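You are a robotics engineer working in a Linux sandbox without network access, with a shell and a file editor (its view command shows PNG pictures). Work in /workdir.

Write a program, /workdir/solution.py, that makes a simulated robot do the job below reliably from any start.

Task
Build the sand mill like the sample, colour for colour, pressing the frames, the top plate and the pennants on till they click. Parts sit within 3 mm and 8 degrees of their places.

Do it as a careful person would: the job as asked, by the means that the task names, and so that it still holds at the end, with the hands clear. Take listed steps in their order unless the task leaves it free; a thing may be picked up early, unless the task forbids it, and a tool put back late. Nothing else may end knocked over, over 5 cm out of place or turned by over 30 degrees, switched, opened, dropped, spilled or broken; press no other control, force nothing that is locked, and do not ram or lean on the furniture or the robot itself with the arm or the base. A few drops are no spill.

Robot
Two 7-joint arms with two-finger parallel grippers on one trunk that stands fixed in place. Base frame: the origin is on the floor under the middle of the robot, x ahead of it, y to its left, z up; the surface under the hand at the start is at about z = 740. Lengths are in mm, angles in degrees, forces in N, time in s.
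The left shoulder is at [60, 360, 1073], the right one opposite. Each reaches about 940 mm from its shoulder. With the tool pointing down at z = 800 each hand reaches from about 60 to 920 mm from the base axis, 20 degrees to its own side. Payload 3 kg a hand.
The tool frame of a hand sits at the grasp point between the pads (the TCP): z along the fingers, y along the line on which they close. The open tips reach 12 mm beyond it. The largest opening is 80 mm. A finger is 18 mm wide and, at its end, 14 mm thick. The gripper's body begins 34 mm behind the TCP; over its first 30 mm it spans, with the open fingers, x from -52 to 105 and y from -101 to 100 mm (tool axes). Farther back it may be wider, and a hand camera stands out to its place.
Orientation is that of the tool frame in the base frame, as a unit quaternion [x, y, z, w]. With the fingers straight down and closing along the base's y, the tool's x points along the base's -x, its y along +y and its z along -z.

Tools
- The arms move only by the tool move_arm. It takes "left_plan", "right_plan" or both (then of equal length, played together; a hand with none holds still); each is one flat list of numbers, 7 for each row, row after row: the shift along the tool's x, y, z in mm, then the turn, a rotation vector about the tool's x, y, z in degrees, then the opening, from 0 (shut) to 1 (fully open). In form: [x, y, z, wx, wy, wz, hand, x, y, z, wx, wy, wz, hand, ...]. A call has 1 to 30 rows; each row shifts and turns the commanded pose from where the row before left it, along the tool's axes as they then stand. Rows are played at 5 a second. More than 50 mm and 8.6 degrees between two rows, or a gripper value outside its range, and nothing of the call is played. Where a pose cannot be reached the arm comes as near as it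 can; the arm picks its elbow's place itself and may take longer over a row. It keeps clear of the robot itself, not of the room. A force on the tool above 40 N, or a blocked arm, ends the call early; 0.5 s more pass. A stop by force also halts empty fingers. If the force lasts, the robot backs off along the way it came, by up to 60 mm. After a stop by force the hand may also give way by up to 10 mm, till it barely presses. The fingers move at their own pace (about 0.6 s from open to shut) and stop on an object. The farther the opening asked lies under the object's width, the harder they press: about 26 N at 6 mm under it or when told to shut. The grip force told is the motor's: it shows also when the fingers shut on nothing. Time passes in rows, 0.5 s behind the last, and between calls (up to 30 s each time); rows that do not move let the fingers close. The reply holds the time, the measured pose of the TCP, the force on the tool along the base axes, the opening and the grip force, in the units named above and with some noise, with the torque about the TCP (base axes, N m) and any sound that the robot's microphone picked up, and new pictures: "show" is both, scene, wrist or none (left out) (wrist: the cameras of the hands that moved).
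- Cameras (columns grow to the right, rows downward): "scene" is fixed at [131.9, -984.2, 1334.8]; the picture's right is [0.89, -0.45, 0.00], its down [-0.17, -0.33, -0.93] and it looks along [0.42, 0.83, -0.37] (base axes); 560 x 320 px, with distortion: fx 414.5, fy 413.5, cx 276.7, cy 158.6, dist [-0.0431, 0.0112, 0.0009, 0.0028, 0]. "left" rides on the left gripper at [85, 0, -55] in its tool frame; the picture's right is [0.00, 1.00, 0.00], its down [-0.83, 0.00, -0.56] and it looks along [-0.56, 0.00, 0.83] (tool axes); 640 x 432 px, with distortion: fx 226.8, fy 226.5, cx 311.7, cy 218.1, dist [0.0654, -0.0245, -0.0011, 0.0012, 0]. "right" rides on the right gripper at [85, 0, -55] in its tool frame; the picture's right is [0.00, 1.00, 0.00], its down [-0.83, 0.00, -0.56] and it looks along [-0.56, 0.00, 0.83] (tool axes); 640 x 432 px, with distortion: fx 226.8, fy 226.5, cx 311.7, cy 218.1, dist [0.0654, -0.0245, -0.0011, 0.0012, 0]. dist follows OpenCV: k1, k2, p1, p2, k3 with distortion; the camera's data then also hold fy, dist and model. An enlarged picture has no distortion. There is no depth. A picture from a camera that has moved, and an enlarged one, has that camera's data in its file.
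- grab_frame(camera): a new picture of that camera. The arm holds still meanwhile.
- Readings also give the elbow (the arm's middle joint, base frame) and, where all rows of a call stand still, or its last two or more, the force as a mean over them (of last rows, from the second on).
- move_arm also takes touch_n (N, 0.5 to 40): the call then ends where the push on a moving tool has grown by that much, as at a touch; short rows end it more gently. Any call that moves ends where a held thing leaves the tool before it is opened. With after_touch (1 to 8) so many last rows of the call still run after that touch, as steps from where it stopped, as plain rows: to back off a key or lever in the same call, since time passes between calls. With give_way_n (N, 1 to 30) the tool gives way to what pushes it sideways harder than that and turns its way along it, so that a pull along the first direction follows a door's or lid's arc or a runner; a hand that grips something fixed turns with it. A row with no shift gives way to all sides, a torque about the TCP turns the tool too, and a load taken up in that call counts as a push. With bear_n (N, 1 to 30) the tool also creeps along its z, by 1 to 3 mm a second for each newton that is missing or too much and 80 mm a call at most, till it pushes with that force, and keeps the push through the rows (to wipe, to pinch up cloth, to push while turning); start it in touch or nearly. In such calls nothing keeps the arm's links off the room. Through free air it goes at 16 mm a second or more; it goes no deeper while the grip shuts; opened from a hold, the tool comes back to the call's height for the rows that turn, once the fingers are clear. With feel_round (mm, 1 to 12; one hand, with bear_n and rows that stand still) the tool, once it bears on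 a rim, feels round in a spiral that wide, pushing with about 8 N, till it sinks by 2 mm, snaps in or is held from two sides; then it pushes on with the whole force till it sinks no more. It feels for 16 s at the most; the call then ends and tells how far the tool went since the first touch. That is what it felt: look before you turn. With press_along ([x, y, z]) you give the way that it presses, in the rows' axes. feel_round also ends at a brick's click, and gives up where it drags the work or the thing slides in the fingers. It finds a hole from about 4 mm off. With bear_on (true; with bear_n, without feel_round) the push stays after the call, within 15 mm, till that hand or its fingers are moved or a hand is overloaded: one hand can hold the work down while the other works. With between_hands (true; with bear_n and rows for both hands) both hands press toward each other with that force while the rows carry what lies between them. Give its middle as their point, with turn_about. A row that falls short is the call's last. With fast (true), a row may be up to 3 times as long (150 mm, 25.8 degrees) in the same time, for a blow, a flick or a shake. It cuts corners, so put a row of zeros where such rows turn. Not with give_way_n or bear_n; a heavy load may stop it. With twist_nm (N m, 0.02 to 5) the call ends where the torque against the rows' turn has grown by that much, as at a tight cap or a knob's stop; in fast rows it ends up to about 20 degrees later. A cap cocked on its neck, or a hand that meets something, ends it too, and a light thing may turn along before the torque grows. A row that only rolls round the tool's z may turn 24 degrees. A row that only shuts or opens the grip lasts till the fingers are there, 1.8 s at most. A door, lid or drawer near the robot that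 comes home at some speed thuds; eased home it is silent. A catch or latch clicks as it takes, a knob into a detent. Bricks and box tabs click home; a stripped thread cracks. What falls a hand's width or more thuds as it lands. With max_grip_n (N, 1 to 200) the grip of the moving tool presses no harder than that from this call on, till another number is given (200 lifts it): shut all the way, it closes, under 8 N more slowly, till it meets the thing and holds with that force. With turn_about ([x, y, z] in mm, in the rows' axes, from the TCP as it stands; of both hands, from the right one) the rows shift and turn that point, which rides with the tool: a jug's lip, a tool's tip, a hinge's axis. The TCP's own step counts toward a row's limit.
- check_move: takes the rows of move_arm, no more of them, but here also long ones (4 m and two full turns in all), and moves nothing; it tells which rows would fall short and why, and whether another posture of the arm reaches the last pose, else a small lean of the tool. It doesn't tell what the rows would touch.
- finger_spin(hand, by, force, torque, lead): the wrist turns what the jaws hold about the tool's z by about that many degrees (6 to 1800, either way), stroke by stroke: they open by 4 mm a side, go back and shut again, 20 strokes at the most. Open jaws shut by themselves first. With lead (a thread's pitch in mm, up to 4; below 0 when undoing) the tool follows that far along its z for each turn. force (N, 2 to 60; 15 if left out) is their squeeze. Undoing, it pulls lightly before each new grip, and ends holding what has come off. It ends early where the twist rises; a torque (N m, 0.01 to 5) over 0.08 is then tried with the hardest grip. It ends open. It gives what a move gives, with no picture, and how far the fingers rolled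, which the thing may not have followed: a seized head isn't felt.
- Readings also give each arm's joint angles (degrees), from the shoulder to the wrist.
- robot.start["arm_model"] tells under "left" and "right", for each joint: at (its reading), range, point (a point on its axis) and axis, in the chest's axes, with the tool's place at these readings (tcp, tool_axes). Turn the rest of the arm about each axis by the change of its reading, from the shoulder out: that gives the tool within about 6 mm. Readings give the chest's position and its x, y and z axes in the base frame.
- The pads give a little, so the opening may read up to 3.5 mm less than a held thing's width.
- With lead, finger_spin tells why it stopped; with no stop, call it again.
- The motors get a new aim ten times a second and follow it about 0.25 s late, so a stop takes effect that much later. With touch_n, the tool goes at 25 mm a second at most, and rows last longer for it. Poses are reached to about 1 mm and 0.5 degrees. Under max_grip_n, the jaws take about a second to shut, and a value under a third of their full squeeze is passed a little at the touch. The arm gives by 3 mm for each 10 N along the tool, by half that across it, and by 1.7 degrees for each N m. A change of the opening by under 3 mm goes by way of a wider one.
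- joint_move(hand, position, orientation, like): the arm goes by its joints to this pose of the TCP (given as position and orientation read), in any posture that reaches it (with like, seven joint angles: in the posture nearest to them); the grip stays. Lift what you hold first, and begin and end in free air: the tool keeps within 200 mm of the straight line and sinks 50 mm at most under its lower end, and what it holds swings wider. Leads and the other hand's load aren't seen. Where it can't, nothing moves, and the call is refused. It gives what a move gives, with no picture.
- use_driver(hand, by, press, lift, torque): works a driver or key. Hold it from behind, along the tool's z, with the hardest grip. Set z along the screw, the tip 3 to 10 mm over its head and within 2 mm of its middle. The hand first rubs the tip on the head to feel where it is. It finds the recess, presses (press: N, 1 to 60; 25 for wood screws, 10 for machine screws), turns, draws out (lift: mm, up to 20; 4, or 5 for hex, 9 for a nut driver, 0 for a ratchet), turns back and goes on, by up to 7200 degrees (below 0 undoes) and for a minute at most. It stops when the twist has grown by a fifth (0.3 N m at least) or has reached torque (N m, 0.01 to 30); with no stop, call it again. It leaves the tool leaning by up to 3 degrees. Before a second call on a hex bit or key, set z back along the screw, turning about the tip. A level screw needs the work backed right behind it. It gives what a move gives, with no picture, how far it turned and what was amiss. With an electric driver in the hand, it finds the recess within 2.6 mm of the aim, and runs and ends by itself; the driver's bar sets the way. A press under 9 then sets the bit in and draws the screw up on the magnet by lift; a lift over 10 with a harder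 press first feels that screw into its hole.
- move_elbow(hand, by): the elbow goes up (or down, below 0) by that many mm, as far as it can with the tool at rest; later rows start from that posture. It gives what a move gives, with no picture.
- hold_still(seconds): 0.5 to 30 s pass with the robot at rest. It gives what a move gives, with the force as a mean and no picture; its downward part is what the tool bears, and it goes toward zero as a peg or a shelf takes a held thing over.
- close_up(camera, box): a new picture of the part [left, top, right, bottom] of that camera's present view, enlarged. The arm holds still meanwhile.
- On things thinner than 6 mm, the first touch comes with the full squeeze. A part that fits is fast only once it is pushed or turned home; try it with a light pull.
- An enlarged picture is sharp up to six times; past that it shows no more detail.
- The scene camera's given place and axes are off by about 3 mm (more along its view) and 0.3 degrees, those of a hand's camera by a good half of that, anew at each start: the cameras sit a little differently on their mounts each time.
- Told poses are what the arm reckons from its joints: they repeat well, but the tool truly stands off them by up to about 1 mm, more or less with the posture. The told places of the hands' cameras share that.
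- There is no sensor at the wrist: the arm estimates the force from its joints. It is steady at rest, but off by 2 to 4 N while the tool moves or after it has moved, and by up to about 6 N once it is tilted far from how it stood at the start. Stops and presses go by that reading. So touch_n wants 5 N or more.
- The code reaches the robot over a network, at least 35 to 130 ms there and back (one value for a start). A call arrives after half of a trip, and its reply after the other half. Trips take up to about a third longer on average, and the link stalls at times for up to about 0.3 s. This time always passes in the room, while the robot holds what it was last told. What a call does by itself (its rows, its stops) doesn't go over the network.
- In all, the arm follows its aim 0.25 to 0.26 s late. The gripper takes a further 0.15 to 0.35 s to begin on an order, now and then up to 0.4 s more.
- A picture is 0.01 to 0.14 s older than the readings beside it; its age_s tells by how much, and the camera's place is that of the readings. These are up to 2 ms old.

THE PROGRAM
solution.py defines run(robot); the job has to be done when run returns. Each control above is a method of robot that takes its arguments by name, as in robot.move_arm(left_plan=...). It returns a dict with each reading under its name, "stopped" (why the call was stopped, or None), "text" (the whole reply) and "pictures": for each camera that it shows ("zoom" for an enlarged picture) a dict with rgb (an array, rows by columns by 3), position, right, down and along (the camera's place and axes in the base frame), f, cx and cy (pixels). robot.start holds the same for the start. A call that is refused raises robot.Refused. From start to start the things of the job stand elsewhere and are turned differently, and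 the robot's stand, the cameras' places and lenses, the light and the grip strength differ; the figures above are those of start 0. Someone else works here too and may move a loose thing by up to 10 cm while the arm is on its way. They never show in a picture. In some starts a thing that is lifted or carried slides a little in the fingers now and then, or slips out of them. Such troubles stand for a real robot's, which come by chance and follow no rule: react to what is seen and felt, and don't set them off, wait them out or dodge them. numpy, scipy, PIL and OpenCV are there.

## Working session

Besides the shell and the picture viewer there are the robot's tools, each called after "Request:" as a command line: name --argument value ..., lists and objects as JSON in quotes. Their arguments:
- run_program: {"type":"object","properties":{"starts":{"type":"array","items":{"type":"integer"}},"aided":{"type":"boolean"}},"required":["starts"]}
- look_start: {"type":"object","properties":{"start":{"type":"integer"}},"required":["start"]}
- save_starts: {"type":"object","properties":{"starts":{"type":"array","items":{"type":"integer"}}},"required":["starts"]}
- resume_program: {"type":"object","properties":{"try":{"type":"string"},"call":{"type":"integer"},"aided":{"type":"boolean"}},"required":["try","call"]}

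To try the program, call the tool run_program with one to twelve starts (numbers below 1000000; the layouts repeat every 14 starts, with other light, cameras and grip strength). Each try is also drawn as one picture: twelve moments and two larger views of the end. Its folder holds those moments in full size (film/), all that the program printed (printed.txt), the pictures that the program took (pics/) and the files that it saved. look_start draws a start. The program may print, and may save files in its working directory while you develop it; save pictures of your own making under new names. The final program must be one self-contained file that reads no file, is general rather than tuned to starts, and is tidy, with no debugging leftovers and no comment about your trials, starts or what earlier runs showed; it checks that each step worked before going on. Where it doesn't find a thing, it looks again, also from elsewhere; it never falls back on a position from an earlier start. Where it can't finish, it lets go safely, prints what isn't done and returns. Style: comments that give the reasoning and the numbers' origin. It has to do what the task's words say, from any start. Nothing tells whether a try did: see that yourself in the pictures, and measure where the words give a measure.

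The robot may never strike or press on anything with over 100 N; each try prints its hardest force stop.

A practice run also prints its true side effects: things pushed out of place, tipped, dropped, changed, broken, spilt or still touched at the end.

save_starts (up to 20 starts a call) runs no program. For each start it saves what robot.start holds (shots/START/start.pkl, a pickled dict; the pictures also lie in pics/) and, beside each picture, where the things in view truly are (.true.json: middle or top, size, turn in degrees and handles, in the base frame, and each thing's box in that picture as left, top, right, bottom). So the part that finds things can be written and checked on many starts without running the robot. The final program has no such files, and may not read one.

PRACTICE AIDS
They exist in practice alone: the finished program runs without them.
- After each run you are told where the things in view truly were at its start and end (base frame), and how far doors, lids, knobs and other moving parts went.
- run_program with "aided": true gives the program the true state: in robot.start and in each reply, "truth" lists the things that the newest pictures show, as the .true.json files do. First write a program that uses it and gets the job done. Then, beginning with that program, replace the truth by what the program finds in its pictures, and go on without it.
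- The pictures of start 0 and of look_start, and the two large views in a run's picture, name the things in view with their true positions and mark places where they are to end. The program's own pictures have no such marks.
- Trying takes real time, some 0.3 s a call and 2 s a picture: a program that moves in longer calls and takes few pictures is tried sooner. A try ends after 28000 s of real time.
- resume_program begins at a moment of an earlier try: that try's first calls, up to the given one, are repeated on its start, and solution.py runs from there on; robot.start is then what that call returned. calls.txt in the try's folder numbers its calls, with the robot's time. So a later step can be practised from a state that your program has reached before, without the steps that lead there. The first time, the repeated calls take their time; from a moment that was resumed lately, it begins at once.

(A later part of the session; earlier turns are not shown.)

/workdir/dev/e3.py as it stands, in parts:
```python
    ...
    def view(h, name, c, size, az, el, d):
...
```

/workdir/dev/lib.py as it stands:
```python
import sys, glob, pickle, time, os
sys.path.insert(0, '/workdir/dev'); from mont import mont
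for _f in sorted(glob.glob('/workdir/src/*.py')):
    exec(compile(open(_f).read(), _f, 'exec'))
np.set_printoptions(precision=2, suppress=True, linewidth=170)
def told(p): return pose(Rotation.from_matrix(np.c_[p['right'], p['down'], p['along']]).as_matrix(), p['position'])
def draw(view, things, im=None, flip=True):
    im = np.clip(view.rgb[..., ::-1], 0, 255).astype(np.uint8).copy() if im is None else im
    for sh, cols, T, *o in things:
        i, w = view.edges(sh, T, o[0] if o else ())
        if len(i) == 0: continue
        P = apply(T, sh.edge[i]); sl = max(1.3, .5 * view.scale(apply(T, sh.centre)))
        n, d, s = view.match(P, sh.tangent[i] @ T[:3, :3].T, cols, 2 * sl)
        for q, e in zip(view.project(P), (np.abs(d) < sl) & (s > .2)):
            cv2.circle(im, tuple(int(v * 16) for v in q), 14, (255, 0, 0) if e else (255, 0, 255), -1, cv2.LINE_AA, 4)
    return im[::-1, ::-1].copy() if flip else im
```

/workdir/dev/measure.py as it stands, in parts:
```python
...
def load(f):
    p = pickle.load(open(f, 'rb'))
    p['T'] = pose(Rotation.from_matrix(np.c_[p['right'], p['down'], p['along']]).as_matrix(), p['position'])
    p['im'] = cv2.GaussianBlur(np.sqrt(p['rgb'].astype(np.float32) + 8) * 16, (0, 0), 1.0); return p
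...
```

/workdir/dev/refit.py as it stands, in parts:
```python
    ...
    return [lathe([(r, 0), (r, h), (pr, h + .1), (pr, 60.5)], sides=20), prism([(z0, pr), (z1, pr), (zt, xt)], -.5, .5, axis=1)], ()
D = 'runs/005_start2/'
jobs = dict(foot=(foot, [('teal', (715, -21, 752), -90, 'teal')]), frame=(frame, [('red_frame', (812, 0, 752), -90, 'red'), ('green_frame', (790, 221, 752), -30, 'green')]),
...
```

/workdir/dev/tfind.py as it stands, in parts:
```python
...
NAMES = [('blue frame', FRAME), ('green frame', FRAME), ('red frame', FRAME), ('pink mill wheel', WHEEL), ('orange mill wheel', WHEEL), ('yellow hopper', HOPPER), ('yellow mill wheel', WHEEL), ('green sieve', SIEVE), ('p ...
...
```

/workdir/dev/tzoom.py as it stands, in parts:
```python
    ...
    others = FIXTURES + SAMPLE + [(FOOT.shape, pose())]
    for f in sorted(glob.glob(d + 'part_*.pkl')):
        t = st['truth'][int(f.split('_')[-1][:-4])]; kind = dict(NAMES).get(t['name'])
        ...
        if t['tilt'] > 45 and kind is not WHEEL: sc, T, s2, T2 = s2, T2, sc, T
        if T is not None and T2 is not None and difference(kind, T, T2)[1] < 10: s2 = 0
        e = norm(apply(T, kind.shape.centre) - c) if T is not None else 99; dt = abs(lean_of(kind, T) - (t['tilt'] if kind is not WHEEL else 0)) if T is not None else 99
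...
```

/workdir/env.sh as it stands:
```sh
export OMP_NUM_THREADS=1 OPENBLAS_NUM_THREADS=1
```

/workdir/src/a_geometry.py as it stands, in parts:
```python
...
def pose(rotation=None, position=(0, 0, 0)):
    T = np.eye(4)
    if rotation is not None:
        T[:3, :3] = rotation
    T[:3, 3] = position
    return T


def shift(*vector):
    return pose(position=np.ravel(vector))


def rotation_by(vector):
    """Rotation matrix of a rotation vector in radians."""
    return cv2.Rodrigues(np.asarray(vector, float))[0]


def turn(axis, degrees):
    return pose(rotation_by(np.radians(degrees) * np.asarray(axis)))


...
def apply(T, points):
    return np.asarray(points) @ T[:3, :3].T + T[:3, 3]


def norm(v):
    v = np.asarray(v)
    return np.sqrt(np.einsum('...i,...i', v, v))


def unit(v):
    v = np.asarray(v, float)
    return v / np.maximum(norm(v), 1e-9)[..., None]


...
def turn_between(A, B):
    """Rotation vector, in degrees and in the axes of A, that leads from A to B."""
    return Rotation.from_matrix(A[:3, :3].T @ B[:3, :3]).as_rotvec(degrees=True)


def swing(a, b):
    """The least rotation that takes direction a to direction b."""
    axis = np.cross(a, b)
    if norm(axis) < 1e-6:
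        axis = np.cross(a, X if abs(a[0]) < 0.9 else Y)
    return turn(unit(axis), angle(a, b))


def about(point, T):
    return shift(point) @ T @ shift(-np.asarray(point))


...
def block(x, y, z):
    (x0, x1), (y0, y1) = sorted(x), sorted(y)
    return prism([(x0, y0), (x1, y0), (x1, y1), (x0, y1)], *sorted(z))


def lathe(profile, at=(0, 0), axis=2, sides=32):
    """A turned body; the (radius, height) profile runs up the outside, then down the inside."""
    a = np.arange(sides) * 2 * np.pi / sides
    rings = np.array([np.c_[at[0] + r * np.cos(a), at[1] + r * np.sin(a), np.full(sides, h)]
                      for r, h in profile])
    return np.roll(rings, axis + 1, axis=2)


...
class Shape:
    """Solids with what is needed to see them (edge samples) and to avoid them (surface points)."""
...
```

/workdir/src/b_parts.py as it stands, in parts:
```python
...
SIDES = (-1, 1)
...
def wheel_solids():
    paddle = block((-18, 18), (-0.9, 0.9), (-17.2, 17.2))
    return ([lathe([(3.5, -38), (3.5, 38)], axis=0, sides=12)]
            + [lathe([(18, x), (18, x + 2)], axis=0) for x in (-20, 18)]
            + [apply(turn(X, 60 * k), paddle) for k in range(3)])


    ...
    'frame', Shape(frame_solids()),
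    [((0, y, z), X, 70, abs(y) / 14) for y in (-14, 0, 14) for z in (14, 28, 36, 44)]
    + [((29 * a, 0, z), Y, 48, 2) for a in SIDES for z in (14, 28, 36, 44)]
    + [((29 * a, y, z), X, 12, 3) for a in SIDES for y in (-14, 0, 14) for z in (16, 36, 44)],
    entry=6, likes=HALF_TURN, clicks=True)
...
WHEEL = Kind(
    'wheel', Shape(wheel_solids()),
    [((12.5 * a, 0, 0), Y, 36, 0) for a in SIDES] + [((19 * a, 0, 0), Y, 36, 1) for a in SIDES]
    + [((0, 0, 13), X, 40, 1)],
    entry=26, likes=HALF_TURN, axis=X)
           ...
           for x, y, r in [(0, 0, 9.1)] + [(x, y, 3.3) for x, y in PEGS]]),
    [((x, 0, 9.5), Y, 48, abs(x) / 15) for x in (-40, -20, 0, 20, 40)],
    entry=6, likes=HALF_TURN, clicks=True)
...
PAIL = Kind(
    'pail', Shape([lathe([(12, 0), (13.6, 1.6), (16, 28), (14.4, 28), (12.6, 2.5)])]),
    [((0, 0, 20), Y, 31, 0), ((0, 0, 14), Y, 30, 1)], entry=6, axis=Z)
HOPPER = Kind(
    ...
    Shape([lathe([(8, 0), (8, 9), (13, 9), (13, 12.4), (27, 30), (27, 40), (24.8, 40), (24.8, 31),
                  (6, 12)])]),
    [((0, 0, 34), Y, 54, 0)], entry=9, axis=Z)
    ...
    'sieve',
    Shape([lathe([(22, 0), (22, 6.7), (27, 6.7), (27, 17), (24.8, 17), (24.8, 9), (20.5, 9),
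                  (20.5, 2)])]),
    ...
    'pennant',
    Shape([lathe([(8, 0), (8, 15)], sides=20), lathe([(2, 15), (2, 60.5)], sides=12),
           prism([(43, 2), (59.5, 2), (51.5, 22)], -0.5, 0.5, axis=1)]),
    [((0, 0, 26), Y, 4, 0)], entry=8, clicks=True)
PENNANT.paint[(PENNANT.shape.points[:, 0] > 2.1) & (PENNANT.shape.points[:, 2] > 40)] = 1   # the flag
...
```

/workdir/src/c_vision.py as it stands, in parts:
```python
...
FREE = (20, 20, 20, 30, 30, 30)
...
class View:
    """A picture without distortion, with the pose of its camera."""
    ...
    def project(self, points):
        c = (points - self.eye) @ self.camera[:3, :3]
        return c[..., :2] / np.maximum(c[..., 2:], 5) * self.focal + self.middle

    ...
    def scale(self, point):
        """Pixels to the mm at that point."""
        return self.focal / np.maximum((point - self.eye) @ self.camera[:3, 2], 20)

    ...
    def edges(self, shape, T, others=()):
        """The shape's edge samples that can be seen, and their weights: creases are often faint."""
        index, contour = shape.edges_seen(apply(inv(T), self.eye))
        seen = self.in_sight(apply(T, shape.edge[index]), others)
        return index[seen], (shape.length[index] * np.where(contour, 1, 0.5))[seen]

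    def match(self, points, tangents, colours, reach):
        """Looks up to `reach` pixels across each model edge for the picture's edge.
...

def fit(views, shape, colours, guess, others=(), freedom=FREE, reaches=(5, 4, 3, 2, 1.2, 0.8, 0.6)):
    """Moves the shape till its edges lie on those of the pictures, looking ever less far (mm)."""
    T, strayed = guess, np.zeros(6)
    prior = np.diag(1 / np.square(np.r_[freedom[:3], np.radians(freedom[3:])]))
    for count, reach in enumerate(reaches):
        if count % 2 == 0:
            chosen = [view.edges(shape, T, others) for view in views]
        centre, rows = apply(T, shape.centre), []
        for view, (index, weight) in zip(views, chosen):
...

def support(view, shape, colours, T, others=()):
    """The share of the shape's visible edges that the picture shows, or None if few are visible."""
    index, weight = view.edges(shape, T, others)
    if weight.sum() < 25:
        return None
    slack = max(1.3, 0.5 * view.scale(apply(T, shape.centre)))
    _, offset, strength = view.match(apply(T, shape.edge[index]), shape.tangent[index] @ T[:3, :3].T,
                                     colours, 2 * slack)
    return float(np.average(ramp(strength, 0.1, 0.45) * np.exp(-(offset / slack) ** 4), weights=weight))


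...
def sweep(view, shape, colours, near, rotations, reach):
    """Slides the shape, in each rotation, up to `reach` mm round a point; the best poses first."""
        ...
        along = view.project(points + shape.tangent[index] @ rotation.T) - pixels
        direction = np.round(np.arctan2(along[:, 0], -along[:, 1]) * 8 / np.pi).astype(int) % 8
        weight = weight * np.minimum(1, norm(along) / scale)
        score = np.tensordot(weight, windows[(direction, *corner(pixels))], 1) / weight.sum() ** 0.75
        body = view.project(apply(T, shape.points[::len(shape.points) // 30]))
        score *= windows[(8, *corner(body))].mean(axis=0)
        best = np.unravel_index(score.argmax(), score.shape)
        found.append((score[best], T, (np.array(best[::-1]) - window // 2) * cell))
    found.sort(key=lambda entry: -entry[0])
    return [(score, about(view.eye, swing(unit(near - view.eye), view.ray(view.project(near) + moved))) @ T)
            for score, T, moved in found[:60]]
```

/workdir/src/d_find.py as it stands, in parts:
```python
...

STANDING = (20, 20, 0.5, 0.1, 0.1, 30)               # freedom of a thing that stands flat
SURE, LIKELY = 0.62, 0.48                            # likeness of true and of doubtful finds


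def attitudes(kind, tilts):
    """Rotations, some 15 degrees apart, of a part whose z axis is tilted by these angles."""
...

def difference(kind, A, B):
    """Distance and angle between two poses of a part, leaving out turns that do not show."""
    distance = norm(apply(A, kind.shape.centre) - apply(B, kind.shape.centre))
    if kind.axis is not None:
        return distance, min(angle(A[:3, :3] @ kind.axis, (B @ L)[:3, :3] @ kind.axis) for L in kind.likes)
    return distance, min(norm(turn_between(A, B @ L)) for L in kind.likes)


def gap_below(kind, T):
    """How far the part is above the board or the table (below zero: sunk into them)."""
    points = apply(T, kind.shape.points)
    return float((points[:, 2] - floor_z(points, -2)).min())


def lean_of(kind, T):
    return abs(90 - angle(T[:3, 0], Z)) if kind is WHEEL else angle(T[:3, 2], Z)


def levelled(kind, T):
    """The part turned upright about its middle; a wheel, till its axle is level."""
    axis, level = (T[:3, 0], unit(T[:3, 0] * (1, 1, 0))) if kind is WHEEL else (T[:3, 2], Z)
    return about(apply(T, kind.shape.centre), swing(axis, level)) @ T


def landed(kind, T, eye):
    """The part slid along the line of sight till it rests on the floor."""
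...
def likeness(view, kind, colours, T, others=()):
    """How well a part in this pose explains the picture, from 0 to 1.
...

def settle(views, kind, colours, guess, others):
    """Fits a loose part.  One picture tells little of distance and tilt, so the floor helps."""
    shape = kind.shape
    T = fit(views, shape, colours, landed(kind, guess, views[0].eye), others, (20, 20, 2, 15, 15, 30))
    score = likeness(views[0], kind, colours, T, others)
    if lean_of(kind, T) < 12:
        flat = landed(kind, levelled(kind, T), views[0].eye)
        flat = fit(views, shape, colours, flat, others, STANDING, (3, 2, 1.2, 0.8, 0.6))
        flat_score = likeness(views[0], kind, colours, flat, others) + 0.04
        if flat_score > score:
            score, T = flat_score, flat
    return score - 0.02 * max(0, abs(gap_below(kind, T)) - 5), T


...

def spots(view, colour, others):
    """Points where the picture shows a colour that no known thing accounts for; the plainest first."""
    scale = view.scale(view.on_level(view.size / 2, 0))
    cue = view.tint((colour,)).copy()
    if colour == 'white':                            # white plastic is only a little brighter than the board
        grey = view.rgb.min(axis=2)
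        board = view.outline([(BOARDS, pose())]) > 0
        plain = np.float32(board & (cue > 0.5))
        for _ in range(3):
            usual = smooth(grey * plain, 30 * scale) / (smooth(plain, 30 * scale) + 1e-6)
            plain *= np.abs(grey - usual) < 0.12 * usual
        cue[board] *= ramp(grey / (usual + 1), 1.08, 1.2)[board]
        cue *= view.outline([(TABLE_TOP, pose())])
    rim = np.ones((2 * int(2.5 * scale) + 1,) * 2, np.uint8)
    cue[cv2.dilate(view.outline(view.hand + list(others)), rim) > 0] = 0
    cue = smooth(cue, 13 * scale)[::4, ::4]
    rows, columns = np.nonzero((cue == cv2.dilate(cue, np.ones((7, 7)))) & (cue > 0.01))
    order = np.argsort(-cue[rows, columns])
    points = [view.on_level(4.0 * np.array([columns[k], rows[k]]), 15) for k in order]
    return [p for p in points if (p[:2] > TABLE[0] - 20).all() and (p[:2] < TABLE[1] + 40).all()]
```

View /workdir/pics/m1.png

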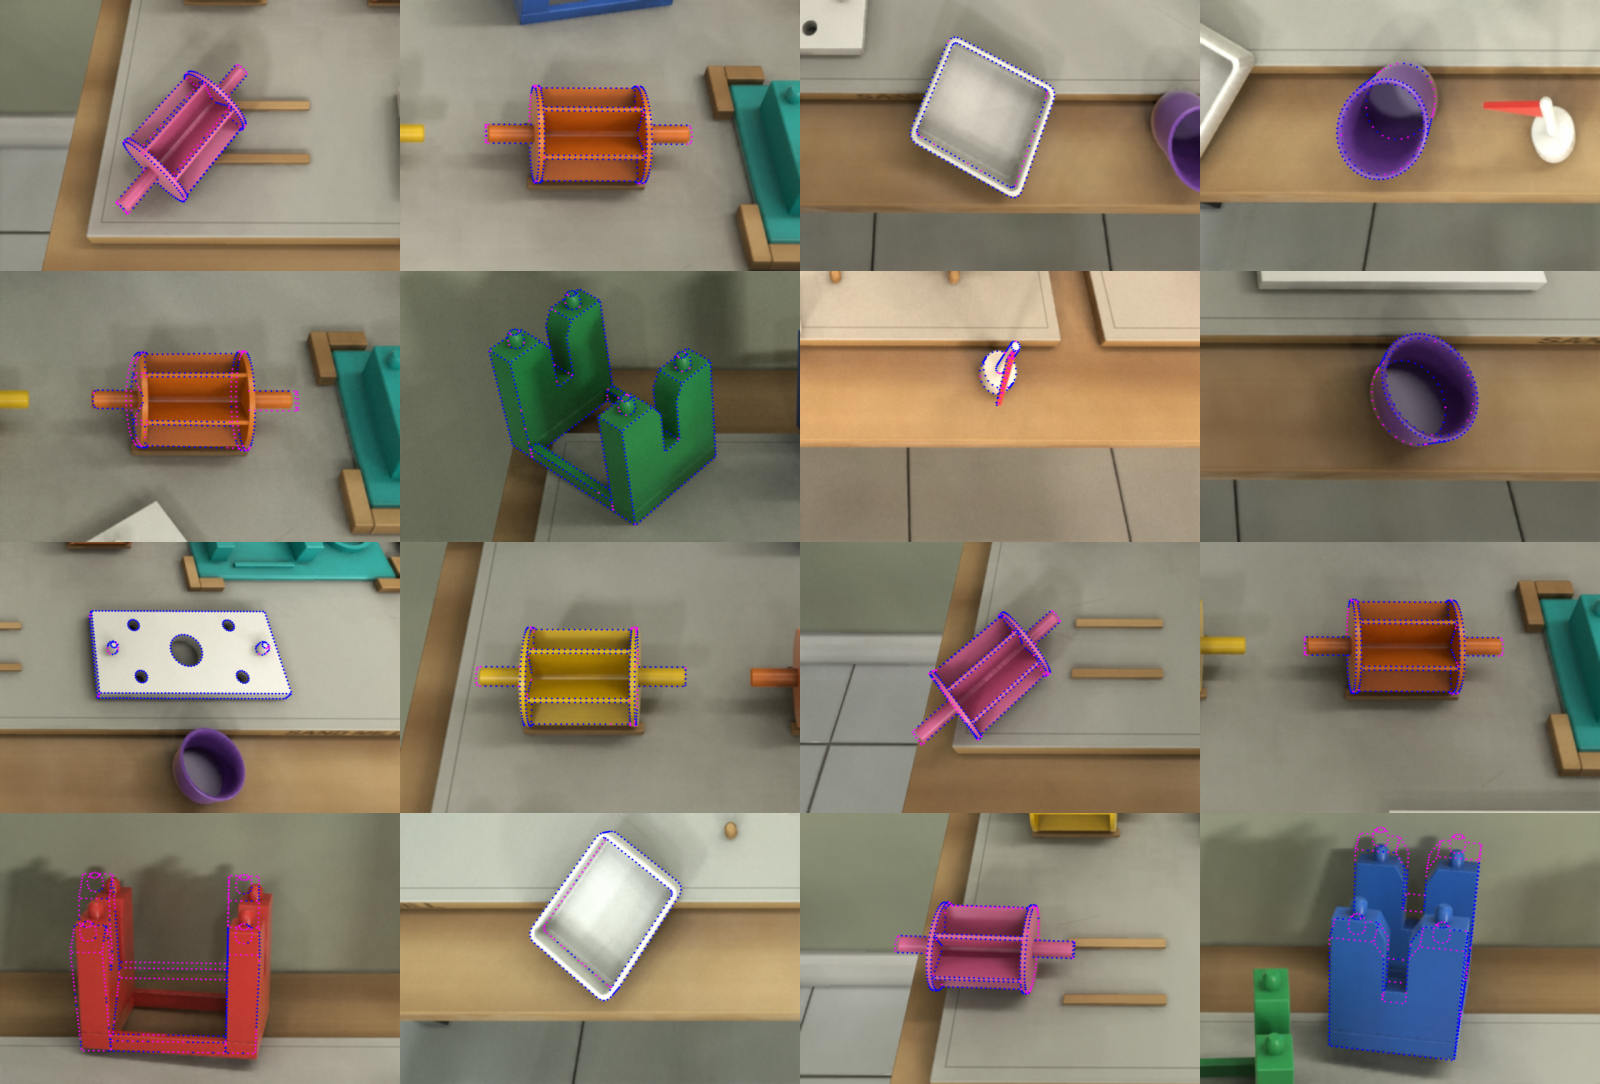

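```bash
cd /workdir && . ./env.sh && cat > dev/t.py <<'E'
exec(open('dev/tfind.py').read().split("ims = []")[0])
for s,name in ((17,'red frame'),(19,'blue frame'),(24,'green frame'),(26,'red frame'),(15,'orange mill wheel'),(26,'yellow mill wheel')):
    d = f'runs/006_start{s}/'; st = pickle.load(open(d + 'start.pkl', 'rb')); t = [t for t in st['truth'] if t['name'] == 'sample mill'][0]
    F = shift(t['centre'][0], t['centre'][1], 752) @ turn(Z, t['yaw']) @ shift(-190, -78, 0)
    i=[k for k,t in enumerate(st['truth']) if t['name']==name][0]; t=st['truth'][i]; kind=dict(NAMES)[name]
    p = pickle.load(open(sorted(glob.glob(d+f'part_*_{i}.pkl'))[0], 'rb')); v = View(p, inv(F) @ told(p)); c = apply(inv(F), t['centre']); cols=(name.split()[0],)
    found=sweep(v,kind.shape,cols,c+(4,-3,3),attitudes(kind,(0,15,30)),12)
    print(s,name,t['tilt'],c)
    for sc,T in found[:6]:
        A=fit([v],kind.shape,cols,T); L=landed(kind,T,v.eye); B=fit([v],kind.shape,cols,L)
        print('  %.2f lean %.0f  -> %.2f lean %.0f gap %.1f| landed %.0f -> %.2f'%(sc,lean_of(kind,T),likeness(v,kind,cols,A),lean_of(kind,A),gap_below(kind,A),(L-T)[2,3],likeness(v,kind,cols,B)))
E
python dev/t.py
```

```text
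17 red frame 20 [-11. 146.  25.]
  2.49 lean 15  -> 0.76 lean 20 gap 0.5| landed -3 -> 0.76
  2.32 lean 30  -> 0.12 lean 29 gap -3.9| landed 5 -> 0.12
  2.27 lean 30  -> 0.76 lean 20 gap 0.5| landed -3 -> 0.76
  2.21 lean 15  -> 0.25 lean 19 gap -2.3| landed -5 -> 0.23
  2.00 lean 30  -> 0.38 lean 29 gap -2.8| landed 3 -> 0.38
  1.99 lean 1  -> 0.14 lean 7 gap -4.2| landed 1 -> 0.14
19 blue frame 18 [-143.  139.   27.]
  2.25 lean 15  -> 0.83 lean 18 gap 0.2| landed -3 -> 0.83
  1.95 lean 30  -> 0.27 lean 28 gap 1.5| landed 3 -> 0.27
  1.71 lean 30  -> 0.29 lean 28 gap -0.8| landed 4 -> 0.34
  1.66 lean 15  -> 0.21 lean 17 gap 6.4| landed -5 -> 0.21
  1.48 lean 14  -> 0.83 lean 18 gap 0.2| landed -1 -> 0.83
  1.48 lean 30  -> 0.09 lean 29 gap -2.7| landed 2 -> 0.09
24 green frame 13 [-270.  139.   25.]
  1.86 lean 15  -> 0.79 lean 13 gap -1.3| landed -0 -> 0.79
  1.73 lean 15  -> 0.28 lean 14 gap -2.6| landed 0 -> 0.28
  1.71 lean 15  -> 0.79 lean 13 gap -1.3| landed 1 -> 0.79
  1.66 lean 0  -> 0.21 lean 3 gap -0.3| landed 2 -> 0.14
  1.61 lean 15  -> 0.79 lean 13 gap -1.3| landed 2 -> 0.79
  1.55 lean 31  -> 0.12 lean 34 gap -14.2| landed 22 -> 0.20
26 red frame 17 [ 21. 146.  26.]
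  2.19 lean 15  -> 0.74 lean 17 gap 1.5| landed -4 -> 0.74
  2.15 lean 15  -> 0.19 lean 16 gap -9.4| landed -4 -> 0.19
  2.12 lean 30  -> 0.11 lean 27 gap -0.7| landed -2 -> 0.10
  1.91 lean 0  -> 0.13 lean 4 gap -8.4| landed -1 -> 0.13
  1.91 lean 30  -> 0.47 lean 21 gap -0.6| landed -1 -> 0.47
  1.88 lean 15  -> 0.16 lean 21 gap 2.8| landed 2 -> 0.16
15 orange mill wheel 2 [-129.    2.   18.]
  2.33 lean 1  -> 0.33 lean 1 gap -0.5| landed -3 -> 0.33
  2.24 lean 1  -> 0.65 lean 0 gap 3.4| landed -3 -> 0.65
  2.18 lean 1  -> 0.23 lean 5 gap -1.5| landed -3 -> 0.23
  2.08 lean 14  -> 0.35 lean 10 gap 11.3| landed 0 -> 0.34
  2.03 lean 14  -> 0.42 lean 10 gap -1.2| landed 0 -> 0.42
  2.02 lean 1  -> 0.14 lean 1 gap 5.9| landed -3 -> 0.14
26 yellow mill wheel 2 [-229.    2.   18.]
  2.47 lean 1  -> 0.60 lean 2 gap 5.7| landed -4 -> 0.60
  2.31 lean 0  -> 0.36 lean 2 gap 5.7| landed -4 -> 0.27
  2.21 lean 1  -> 0.30 lean 2 gap 8.2| landed -3 -> 0.30
  2.10 lean 16  -> 0.46 lean 8 gap 5.7| landed 1 -> 0.46
  1.98 lean 16  -> 0.24 lean 9 gap 6.4| landed 0 -> 0.24
  1.85 lean 15  -> 0.64 lean 0 gap 9.0| landed 1 -> 0.64
```

```bash
cd /workdir && . ./env.sh && cat > dev/refit2.py <<'E'
exec(open('dev/refit.py').read().split("D = 'runs")[0])
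def wheel(al=38, dr=18.3, ar=3.5, di=18.3, do=20.5, pr=17.5, pt=0.9):
    s = [lathe([(ar, -al), (ar, al)], axis=0, sides=12)] + [lathe([(dr, a), (dr, b)], axis=0) for a, b in ((-do, -di), (di, do))]
    s += [apply(turn(X, k * 60), block((-di, di), (-pt, pt), (-pr, pr))) for k in range(3)]
    return s, ()
def pail(rb=13.6, rt=16, w=1.6, f=2.5, ri=12.5, c=1.6, H=28):
    return [lathe([(rb-c, 0), (rb,c), (rt, H), (rt - w, H), (ri, f)])], ()
def sieve(R=27, ri=24.8, h2=9, r2=20.5, f=2, h=6.7):
    return [lathe([(22, 0), (22, h), (R, h), (R, 17), (ri, 17), (ri, h2), (r2, h2), (r2, f)])], ()
def hopper(R=27, h3=30, ri=24.8, r0=6, h0=12):
    return [lathe([(8, 0), (8, 9), (13, 9), (13, 12.4), (R, h3), (R, 40), (ri, 40), (ri, 31), (r0, h0), (r0, .5)])], ()
out=[]
for name in sys.argv[1:]:
    fn, kind, key = dict(wheel=(wheel, WHEEL, 'orange mill'), pail=(pail, PAIL, 'pail'), pennant=(pennant, PENNANT, 'pennant'), sieve=(sieve,SIEVE,'sieve'), hopper=(hopper,HOPPER,'hopper'))[name]; V = []
    for s in (14, 15, 17, 19, 21, 22, 24, 25, 26):
        d = f'runs/006_start{s}/'; st = pickle.load(open(d + 'start.pkl', 'rb')); t = [t for t in st['truth'] if t['name'] == 'sample mill'][0]
        F = shift(t['centre'][0], t['centre'][1], 752) @ turn(Z, t['yaw']) @ shift(-190, -78, 0)
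        for f in sorted(glob.glob(d + 'part_*.pkl')):
            t = st['truth'][int(f.split('_')[-1][:-4])]
            if key not in t['name'] or (t['tilt'] > 2 and kind is not WHEEL): continue
            p = pickle.load(open(f, 'rb')); v = View(p, inv(F) @ told(p)); c = apply(inv(F), t['centre']); cols = ('white', 'red') if kind is PENNANT else (t['name'].split()[0],)
            sc, T = max((settle([v], kind, cols, T, []) for _, T in sweep(v, kind.shape, cols, c, attitudes(kind, (0,)), 8)[:4]), key=lambda b: b[0])
            if sc > .55: V.append([v, shift(0,0,1 if kind is HOPPER else 0) @ landed(kind, levelled(kind, T), v.eye), cols]); break
    par = {k: float(v.default) for k, v in inspect.signature(fn).parameters.items()}
    def cost(sh, R):
        c = 0
        for v, T, col in V:
            i, w = v.edges(sh, T); k = v.scale(T[:3, 3]); n, d, s = v.match(apply(T, sh.edge[i]), sh.tangent[i] @ T[:3, :3].T, col, max(2.5, R * k * 1.5))
            c -= np.average(s * np.exp(-2 * (d / k / R) ** 2), weights=w)
        return c
    for R, step in ((1, .1), (.8, .1), (.6, .1), (.5, .05), (.5, .05)):
        sh = Shape(*fn(**par))
        for v in V: v[1] = fit([v[0]], sh, v[2], v[1], freedom=(20, 20, .01, 5 if kind is WHEEL else .1, .1, 30), reaches=(1.5, 1, .8, .6))
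        for k in par:
            cs = [(cost(Shape(*fn(**{**par, k: par[k] + dlt * step + 1e-3})), R) + 1e-3 * abs(dlt), dlt) for dlt in (0, -1, 1, -3, 3)]
            par[k] += min(cs)[1] * step
    sh = Shape(*fn(**par)); print(name, len(V), {k: round(v, 2) for k, v in par.items()})
    print('   ', *[f'{(fit([v[0]], sh, v[2], v[1], reaches=(1,.8,.6,.6,.6,.6))-v[1])[2,3]:.1f}/{support(v[0], sh, v[2], v[1]):.2f}' for v in V])
E
(python dev/refit2.py wheel pennant &  python dev/refit2.py pail sieve hopper; wait)
```

```text
wheel 8 {'al': 37.8, 'dr': 18.0, 'ar': 3.35, 'di': 18.35, 'do': 20.6, 'pr': 17.45, 'pt': 0.95}
    -2.2/0.90 -3.0/0.86 1.0/0.92 0.4/0.92 0.5/0.95 -1.0/0.95 -0.3/0.93 2.4/0.86
pennant 9 {'r': 8.05, 'h': 15.5, 'pr': 2.0, 'z0': 43.0, 'z1': 60.15, 'zt': 52.0, 'xt': 21.5}
    -0.4/0.82 -0.7/0.73 2.6/0.87 1.2/0.83 0.1/0.76 1.3/0.82 -0.1/0.75 -0.6/0.80 1.4/0.77
pail 5 {'rb': 12.85, 'rt': 16.0, 'w': 1.6, 'f': 1.95, 'ri': 12.45, 'c': 1.75, 'H': 28.15}
    -0.6/0.87 3.8/0.74 2.6/0.73 0.3/0.84 0.7/0.84
sieve 9 {'R': 27.0, 'ri': 24.75, 'h2': 9.0, 'r2': 20.5, 'f': 2.1, 'h': 6.7}
    -0.9/0.96 0.3/0.93 1.7/0.96 -1.0/0.96 0.1/0.96 -0.4/0.97 0.7/0.95 0.6/0.95 -0.3/0.96
hopper 9 {'R': 27.0, 'h3': 30.05, 'ri': 24.7, 'r0': 5.9, 'h0': 12.0}
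    -0.9/0.89 -0.2/0.98 -1.8/0.93 -0.1/0.95 0.4/0.98 2.2/0.89 1.0/0.97 0.7/0.97 -0.4/0.97
```

```bash
cd /workdir && . ./env.sh && python - <<'E'
s=open('src/b_parts.py').read()
s=s.replace("block((-18, 18), (-0.9, 0.9), (-17.2, 17.2))","block((-18.4, 18.4), (-0.95, 0.95), (-17.4, 17.4))").replace("[(3.5, -38), (3.5, 38)]","[(3.4, -37.9), (3.4, 37.9)]")
s=s.replace("(18, x + 2)], axis=0) for x in (-20, 18)]","(18, x + 2.2)], axis=0) for x in (-20.6, 18.4)]")
s=s.replace("[((12.5 * a, 0, 0), Y, 36, 0) for a in SIDES] + [((19 * a, 0, 0), Y, 36, 1) for a in SIDES]\n    + [((0, 0, 13), X, 40, 1)]","[((12.7, 0, 0), Y, 36, 0), ((19.5, 0, 0), Y, 36, 0), ((0, 0, 14.5), X, 40, 0)]")
s=s.replace("[((0, y, z), X, 70, abs(y) / 14) for y in (-14, 0, 14) for z in (14, 28, 36, 44)]","[((0, y, z), X, 70, y / 14) for y in (0, 14) for z in (14, 26, 34, 43)]")
s=s.replace("[((29 * a, 0, z), Y, 48, 2) for a in SIDES for z in (14, 28, 36, 44)]","[((29, 0, z), Y, 48, 2) for z in (14, 26, 34, 43)]")
s=s.replace("[((29 * a, y, z), X, 12, 3) for a in SIDES for y in (-14, 0, 14) for z in (16, 36, 44)]","[((29, y, z), X, 12, 3) for y in (-14, 0, 14) for z in (18, 34, 43)]")
s=s.replace("for x in (-40, -20, 0, 20, 40)]","for x in (0, 10, 25, 44)]")
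s=s.replace("[(12, 0), (13.6, 1.6), (16, 28), (14.4, 28), (12.6, 2.5)]","[(11.3, 0), (13, 1.7), (16, 28.1), (14.4, 28.1), (12, 2)]").replace("[((0, 0, 20), Y, 31, 0), ((0, 0, 14), Y, 30, 1)]","[((0, 0, 22.5), Y, 32, 0), ((0, 0, 12), Y, 30, 2)]")
s=s.replace("[(22, 0), (22, 6.7), (27, 6.7), (27, 17), (24.8, 17), (24.8, 9)","[(22, 0), (22, 6.8), (27, 6.8), (27, 17), (24.8, 17), (24.8, 9)")
s=s.replace("(6, 12)])]),","(6, 12), (6, 0.5)])]),")
s=s.replace("[(8, 0), (8, 15)]","[(8, 0), (8, 15.4)]").replace("[(2, 15), (2, 60.5)]","[(2, 15.4), (2, 61)]").replace("[(43, 2), (59.5, 2), (51.5, 22)]","[(43.2, 2), (60.1, 2), (52, 21.7)]")
s=s.replace("    [((0, 0, 26), Y, 4, 0)], entry=8,","    [((0, 0, z), turn(Z, a)[:3, 1], width, 0) for z, width in ((26.5, 4), (9, 16))\n     for a in range(0, 180, 15)],\n    entry=8,")
open('src/b_parts.py','w').write(s)

s=open('src/d_find.py').read()
old=s[s.index("def difference("):s.index("def gap_below(")]
s=s.replace(old,'''def alike(kind, T, reference):
    """Of the poses in which the part looks the same as in T, the one nearest to the reference."""
    options = [T @ L for L in kind.likes]
    if kind.axis is not None:
        axis = reference[:3, :3] @ kind.axis
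        options = [pose((swing(axis, P[:3, :3] @ kind.axis) @ reference)[:3, :3], T[:3, 3])
                   for P in options]
    return min(options, key=lambda P: norm(turn_between(reference, P)))


def close_to(kind, A, B, distance, degrees):
    apart = norm(apply(A, kind.shape.centre) - apply(B, kind.shape.centre))
    return apart < distance and norm(turn_between(alike(kind, A, B), B)) < degrees


''')
old=s[s.index("def settle("):s.index("def spots(")]
s=s.replace(old,'''def settle(view, kind, colours, T, others):
    """Refines a loose part's pose.  One picture tells little of distance and tilt, so poses in
    which it rests on the floor, or even stands flat, are tried as well and are favoured."""
    shape, fine = kind.shape, (2, 1.2, 0.8, 0.6, 0.6)
    resting = fit(view, shape, colours, landed(kind, T, view.eye), others, RESTING, fine)
    options = [(-0.06, fit(view, shape, colours, T, others, FREE, fine)), (0, resting)]
    if lean_of(kind, resting) < 15:
        flat = landed(kind, levelled(kind, resting), view.eye)
        options.append((0.04, fit(view, shape, colours, flat, others,
                                  ROLLING if kind is WHEEL else STANDING, (3, *fine))))
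    return max(((likeness(view, kind, colours, P, others) + favour
                 + 0.03 * min(0, gap_below(kind, P) + 4), P) for favour, P in options), key=first)


def best_fits(view, shape, colours, guesses, others, freedom=FREE):
    fits = [fit(view, shape, colours, T, others, freedom) for T in guesses]
    return sorted(fits, key=lambda T: -(support(view, shape, colours, T, others) or 0))


def recognise(view, kind, colours, near, others, tilts, reach):
    """The likeness and the best pose of such a part near this point."""
    best = (0.0, None)
    for group in tilts:
        guesses = sweep(view, kind.shape, colours, near, attitudes(kind, group), reach)
        tried = []
        for T in best_fits(view, kind.shape, colours, guesses[:3 + 2 * len(group)], ()):
            if len(tried) < 2 and not any(close_to(kind, T, U, 4, 10) for U in tried):
                tried.append(T)
                best = max(best, settle(view, kind, colours, T, others), key=first)
    return best


''')
s=s.replace('''STANDING = (20, 20, 0.5, 0.1, 0.1, 30)               # freedom of a thing that stands flat
SURE, LIKELY = 0.62, 0.48                            # likeness of true and of doubtful finds
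''','''RESTING = (20, 20, 0.7, 15, 15, 30)                  # freedoms of a thing that lies on the floor,
STANDING = (20, 20, 0.3, 0.05, 0.05, 30)             # that stands flat on it
ROLLING = (20, 20, 0.3, 0.5, 0.5, 30)                # and of a wheel with its axle level
UPRIGHT = [(0,), (15, 30)]                           # tilts to look for, in groups
TOPPLED = [(45, 60, 75, 90, 105), (120, 135, 150, 165, 180)]
SURE, LIKELY = 0.6, 0.4      # likeness: a part in its true pose gets 0.6 to 0.9, another part under 0.3


def first(pair):
    return pair[0]
''')
open('src/d_find.py','w').write(s)

s=open('src/c_vision.py').read()
old=s[s.index("def fit("):s.index("def support(")]
s=s.replace(old,'''def fit(view, shape, colours, guess, others=(), freedom=FREE, reaches=(5, 4, 3, 2, 1.2, 0.8, 0.6)):
    """Moves the shape till its edges lie on those of the picture, looking ever less far (mm)."""
    T, strayed = guess, np.zeros(6)
    prior = np.diag(1 / np.square(np.r_[freedom[:3], np.radians(freedom[3:])]))
    for count, reach in enumerate(reaches):
        if count % 2 == 0:
            index, weight = view.edges(shape, T, others)
        if len(index) < 5:
            break
        points, centre = apply(T, shape.edge[index]), apply(T, shape.centre)
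        scale = view.scale(centre)
        reach = max(reach, 2.5 / scale)
        across, offset, strength = view.match(points, shape.tangent[index] @ T[:3, :3].T, colours,
                                              reach * scale)
        moved = view.project(points + 0.01 * np.eye(3)[:, None]) - view.project(points)
        by_shift = np.einsum('kij,ij->ik', moved, across) / 0.01 / scale
        J, offset, step = np.c_[by_shift, np.cross(points - centre, by_shift)], offset / scale, np.zeros(6)
        for _ in range(5):
            # An edge is good to about 0.15 mm over each 10 mm of its length: a weight of 4 to the mm.
            w = 4 * weight * strength / (1 + (3 * (offset - J @ step) / reach) ** 2) ** 2
            step = np.linalg.solve(J.T @ (J * w[:, None]) + prior, J.T @ (w * offset) - prior @ strayed)
        strayed += step
        T = shift(step[:3]) @ about(centre, pose(rotation_by(step[3:]))) @ T
    return T


''')
old=s[s.index("    found.sort(key"):]
s=s.replace(old,'''    found.sort(key=lambda entry: -entry[0])
    ray, pixel = unit(near - view.eye), view.project(near)
    return [about(view.eye, swing(ray, view.ray(pixel + moved))) @ T
            for score, T, moved in found[:20] if score > max(0.4, 0.7 * found[0][0])]
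''')
open('src/c_vision.py','w').write(s)
s=open('dev/tzoom.py').read().replace("difference(kind, T, T2)[1] < 10","close_to(kind, T, T2, 10, 10)")
open('dev/tzoom.py','w').write(s)
import pickle
m=pickle.load(open('runs/006_start14/start.pkl','rb'))['arm_model']['right']; print(m['range'],m['axis'],m['at'])
E
(python dev/tzoom.py 15 17 > /tmp/a.txt & python dev/tzoom.py 19 26 > /tmp/b.txt; wait); cat /tmp/a.txt /tmp/b.txt; ls runs/008_start2/film
```

```text
[[-164.0, 164.0], [-99.0, 99.0], [-164.0, 164.0], [6.0, 174.0], [-164.0, 164.0], [-33.0, 179.0], [-209.0, 119.0]] [[0.0, 0.0, 1.0], [-0.1477, 0.989, 0.0], [-0.0436, -0.0065, 0.999], [-0.228, 0.9736, -0.0036], [0.7818, 0.1809, -0.5968], [-0.2255, 0.9743, 0.0], [-0.001, -0.0003, -1.0]] [8.49, -2.53, 4.69, 129.16, 0.25, 53.42, 13.1]
top plate 82/56 87/67 86/65
top plate_t 0.5 1.5
wheel 75/18 72/27 73/23 76/20 74/28 77/28
wheel_t 0.9 0.6
frame 78/29 70/24 78/36 82/20 80/53 76/31
frame_t 0.8 2.1
pan 67/48 55/52
pan_t 0.6 1.6
pail 74/39 56/34 58/46
pail_t 0.4 0.5
pennant 70/3 45/27 81/60 78/16 81/1
pennant_t 0.5 1.2
hopper 76/40 75/24
hopper_t 0.5 1.0
sieve 77/28 78/42 78/41
sieve_t 0.7 1.1
top plate 88/65 81/58 74/63
top plate_t 0.6 1.5
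wheel 80/24 70/22 76/25 73/24 73/33 71/13
wheel_t 0.7 0.5
frame 82/23 84/54 82/54 77/36 82/27 74/17
frame_t 1.0 1.8
pan 66/55 63/53
pan_t 0.6 1.3
pail 36/29 66/41
pail_t 0.3 0.5
pennant 81/6 4/0[19 e8 t20] 71/43 75/47 43/47[26 e4 t7]
pennant_t 0.4 1.2
hopper 77/39 80/25
hopper_t 0.6 1.0
sieve 79/38 80/35
sieve_t 0.7 1.1
00_0s.png
01_12s.png
02_23s.png
03_36s.png
04_47s.png
05_59s.png
06_64s.png
07_77s.png
08_88s.png
09_101s.png
10_113s.png
11_125s.png
```

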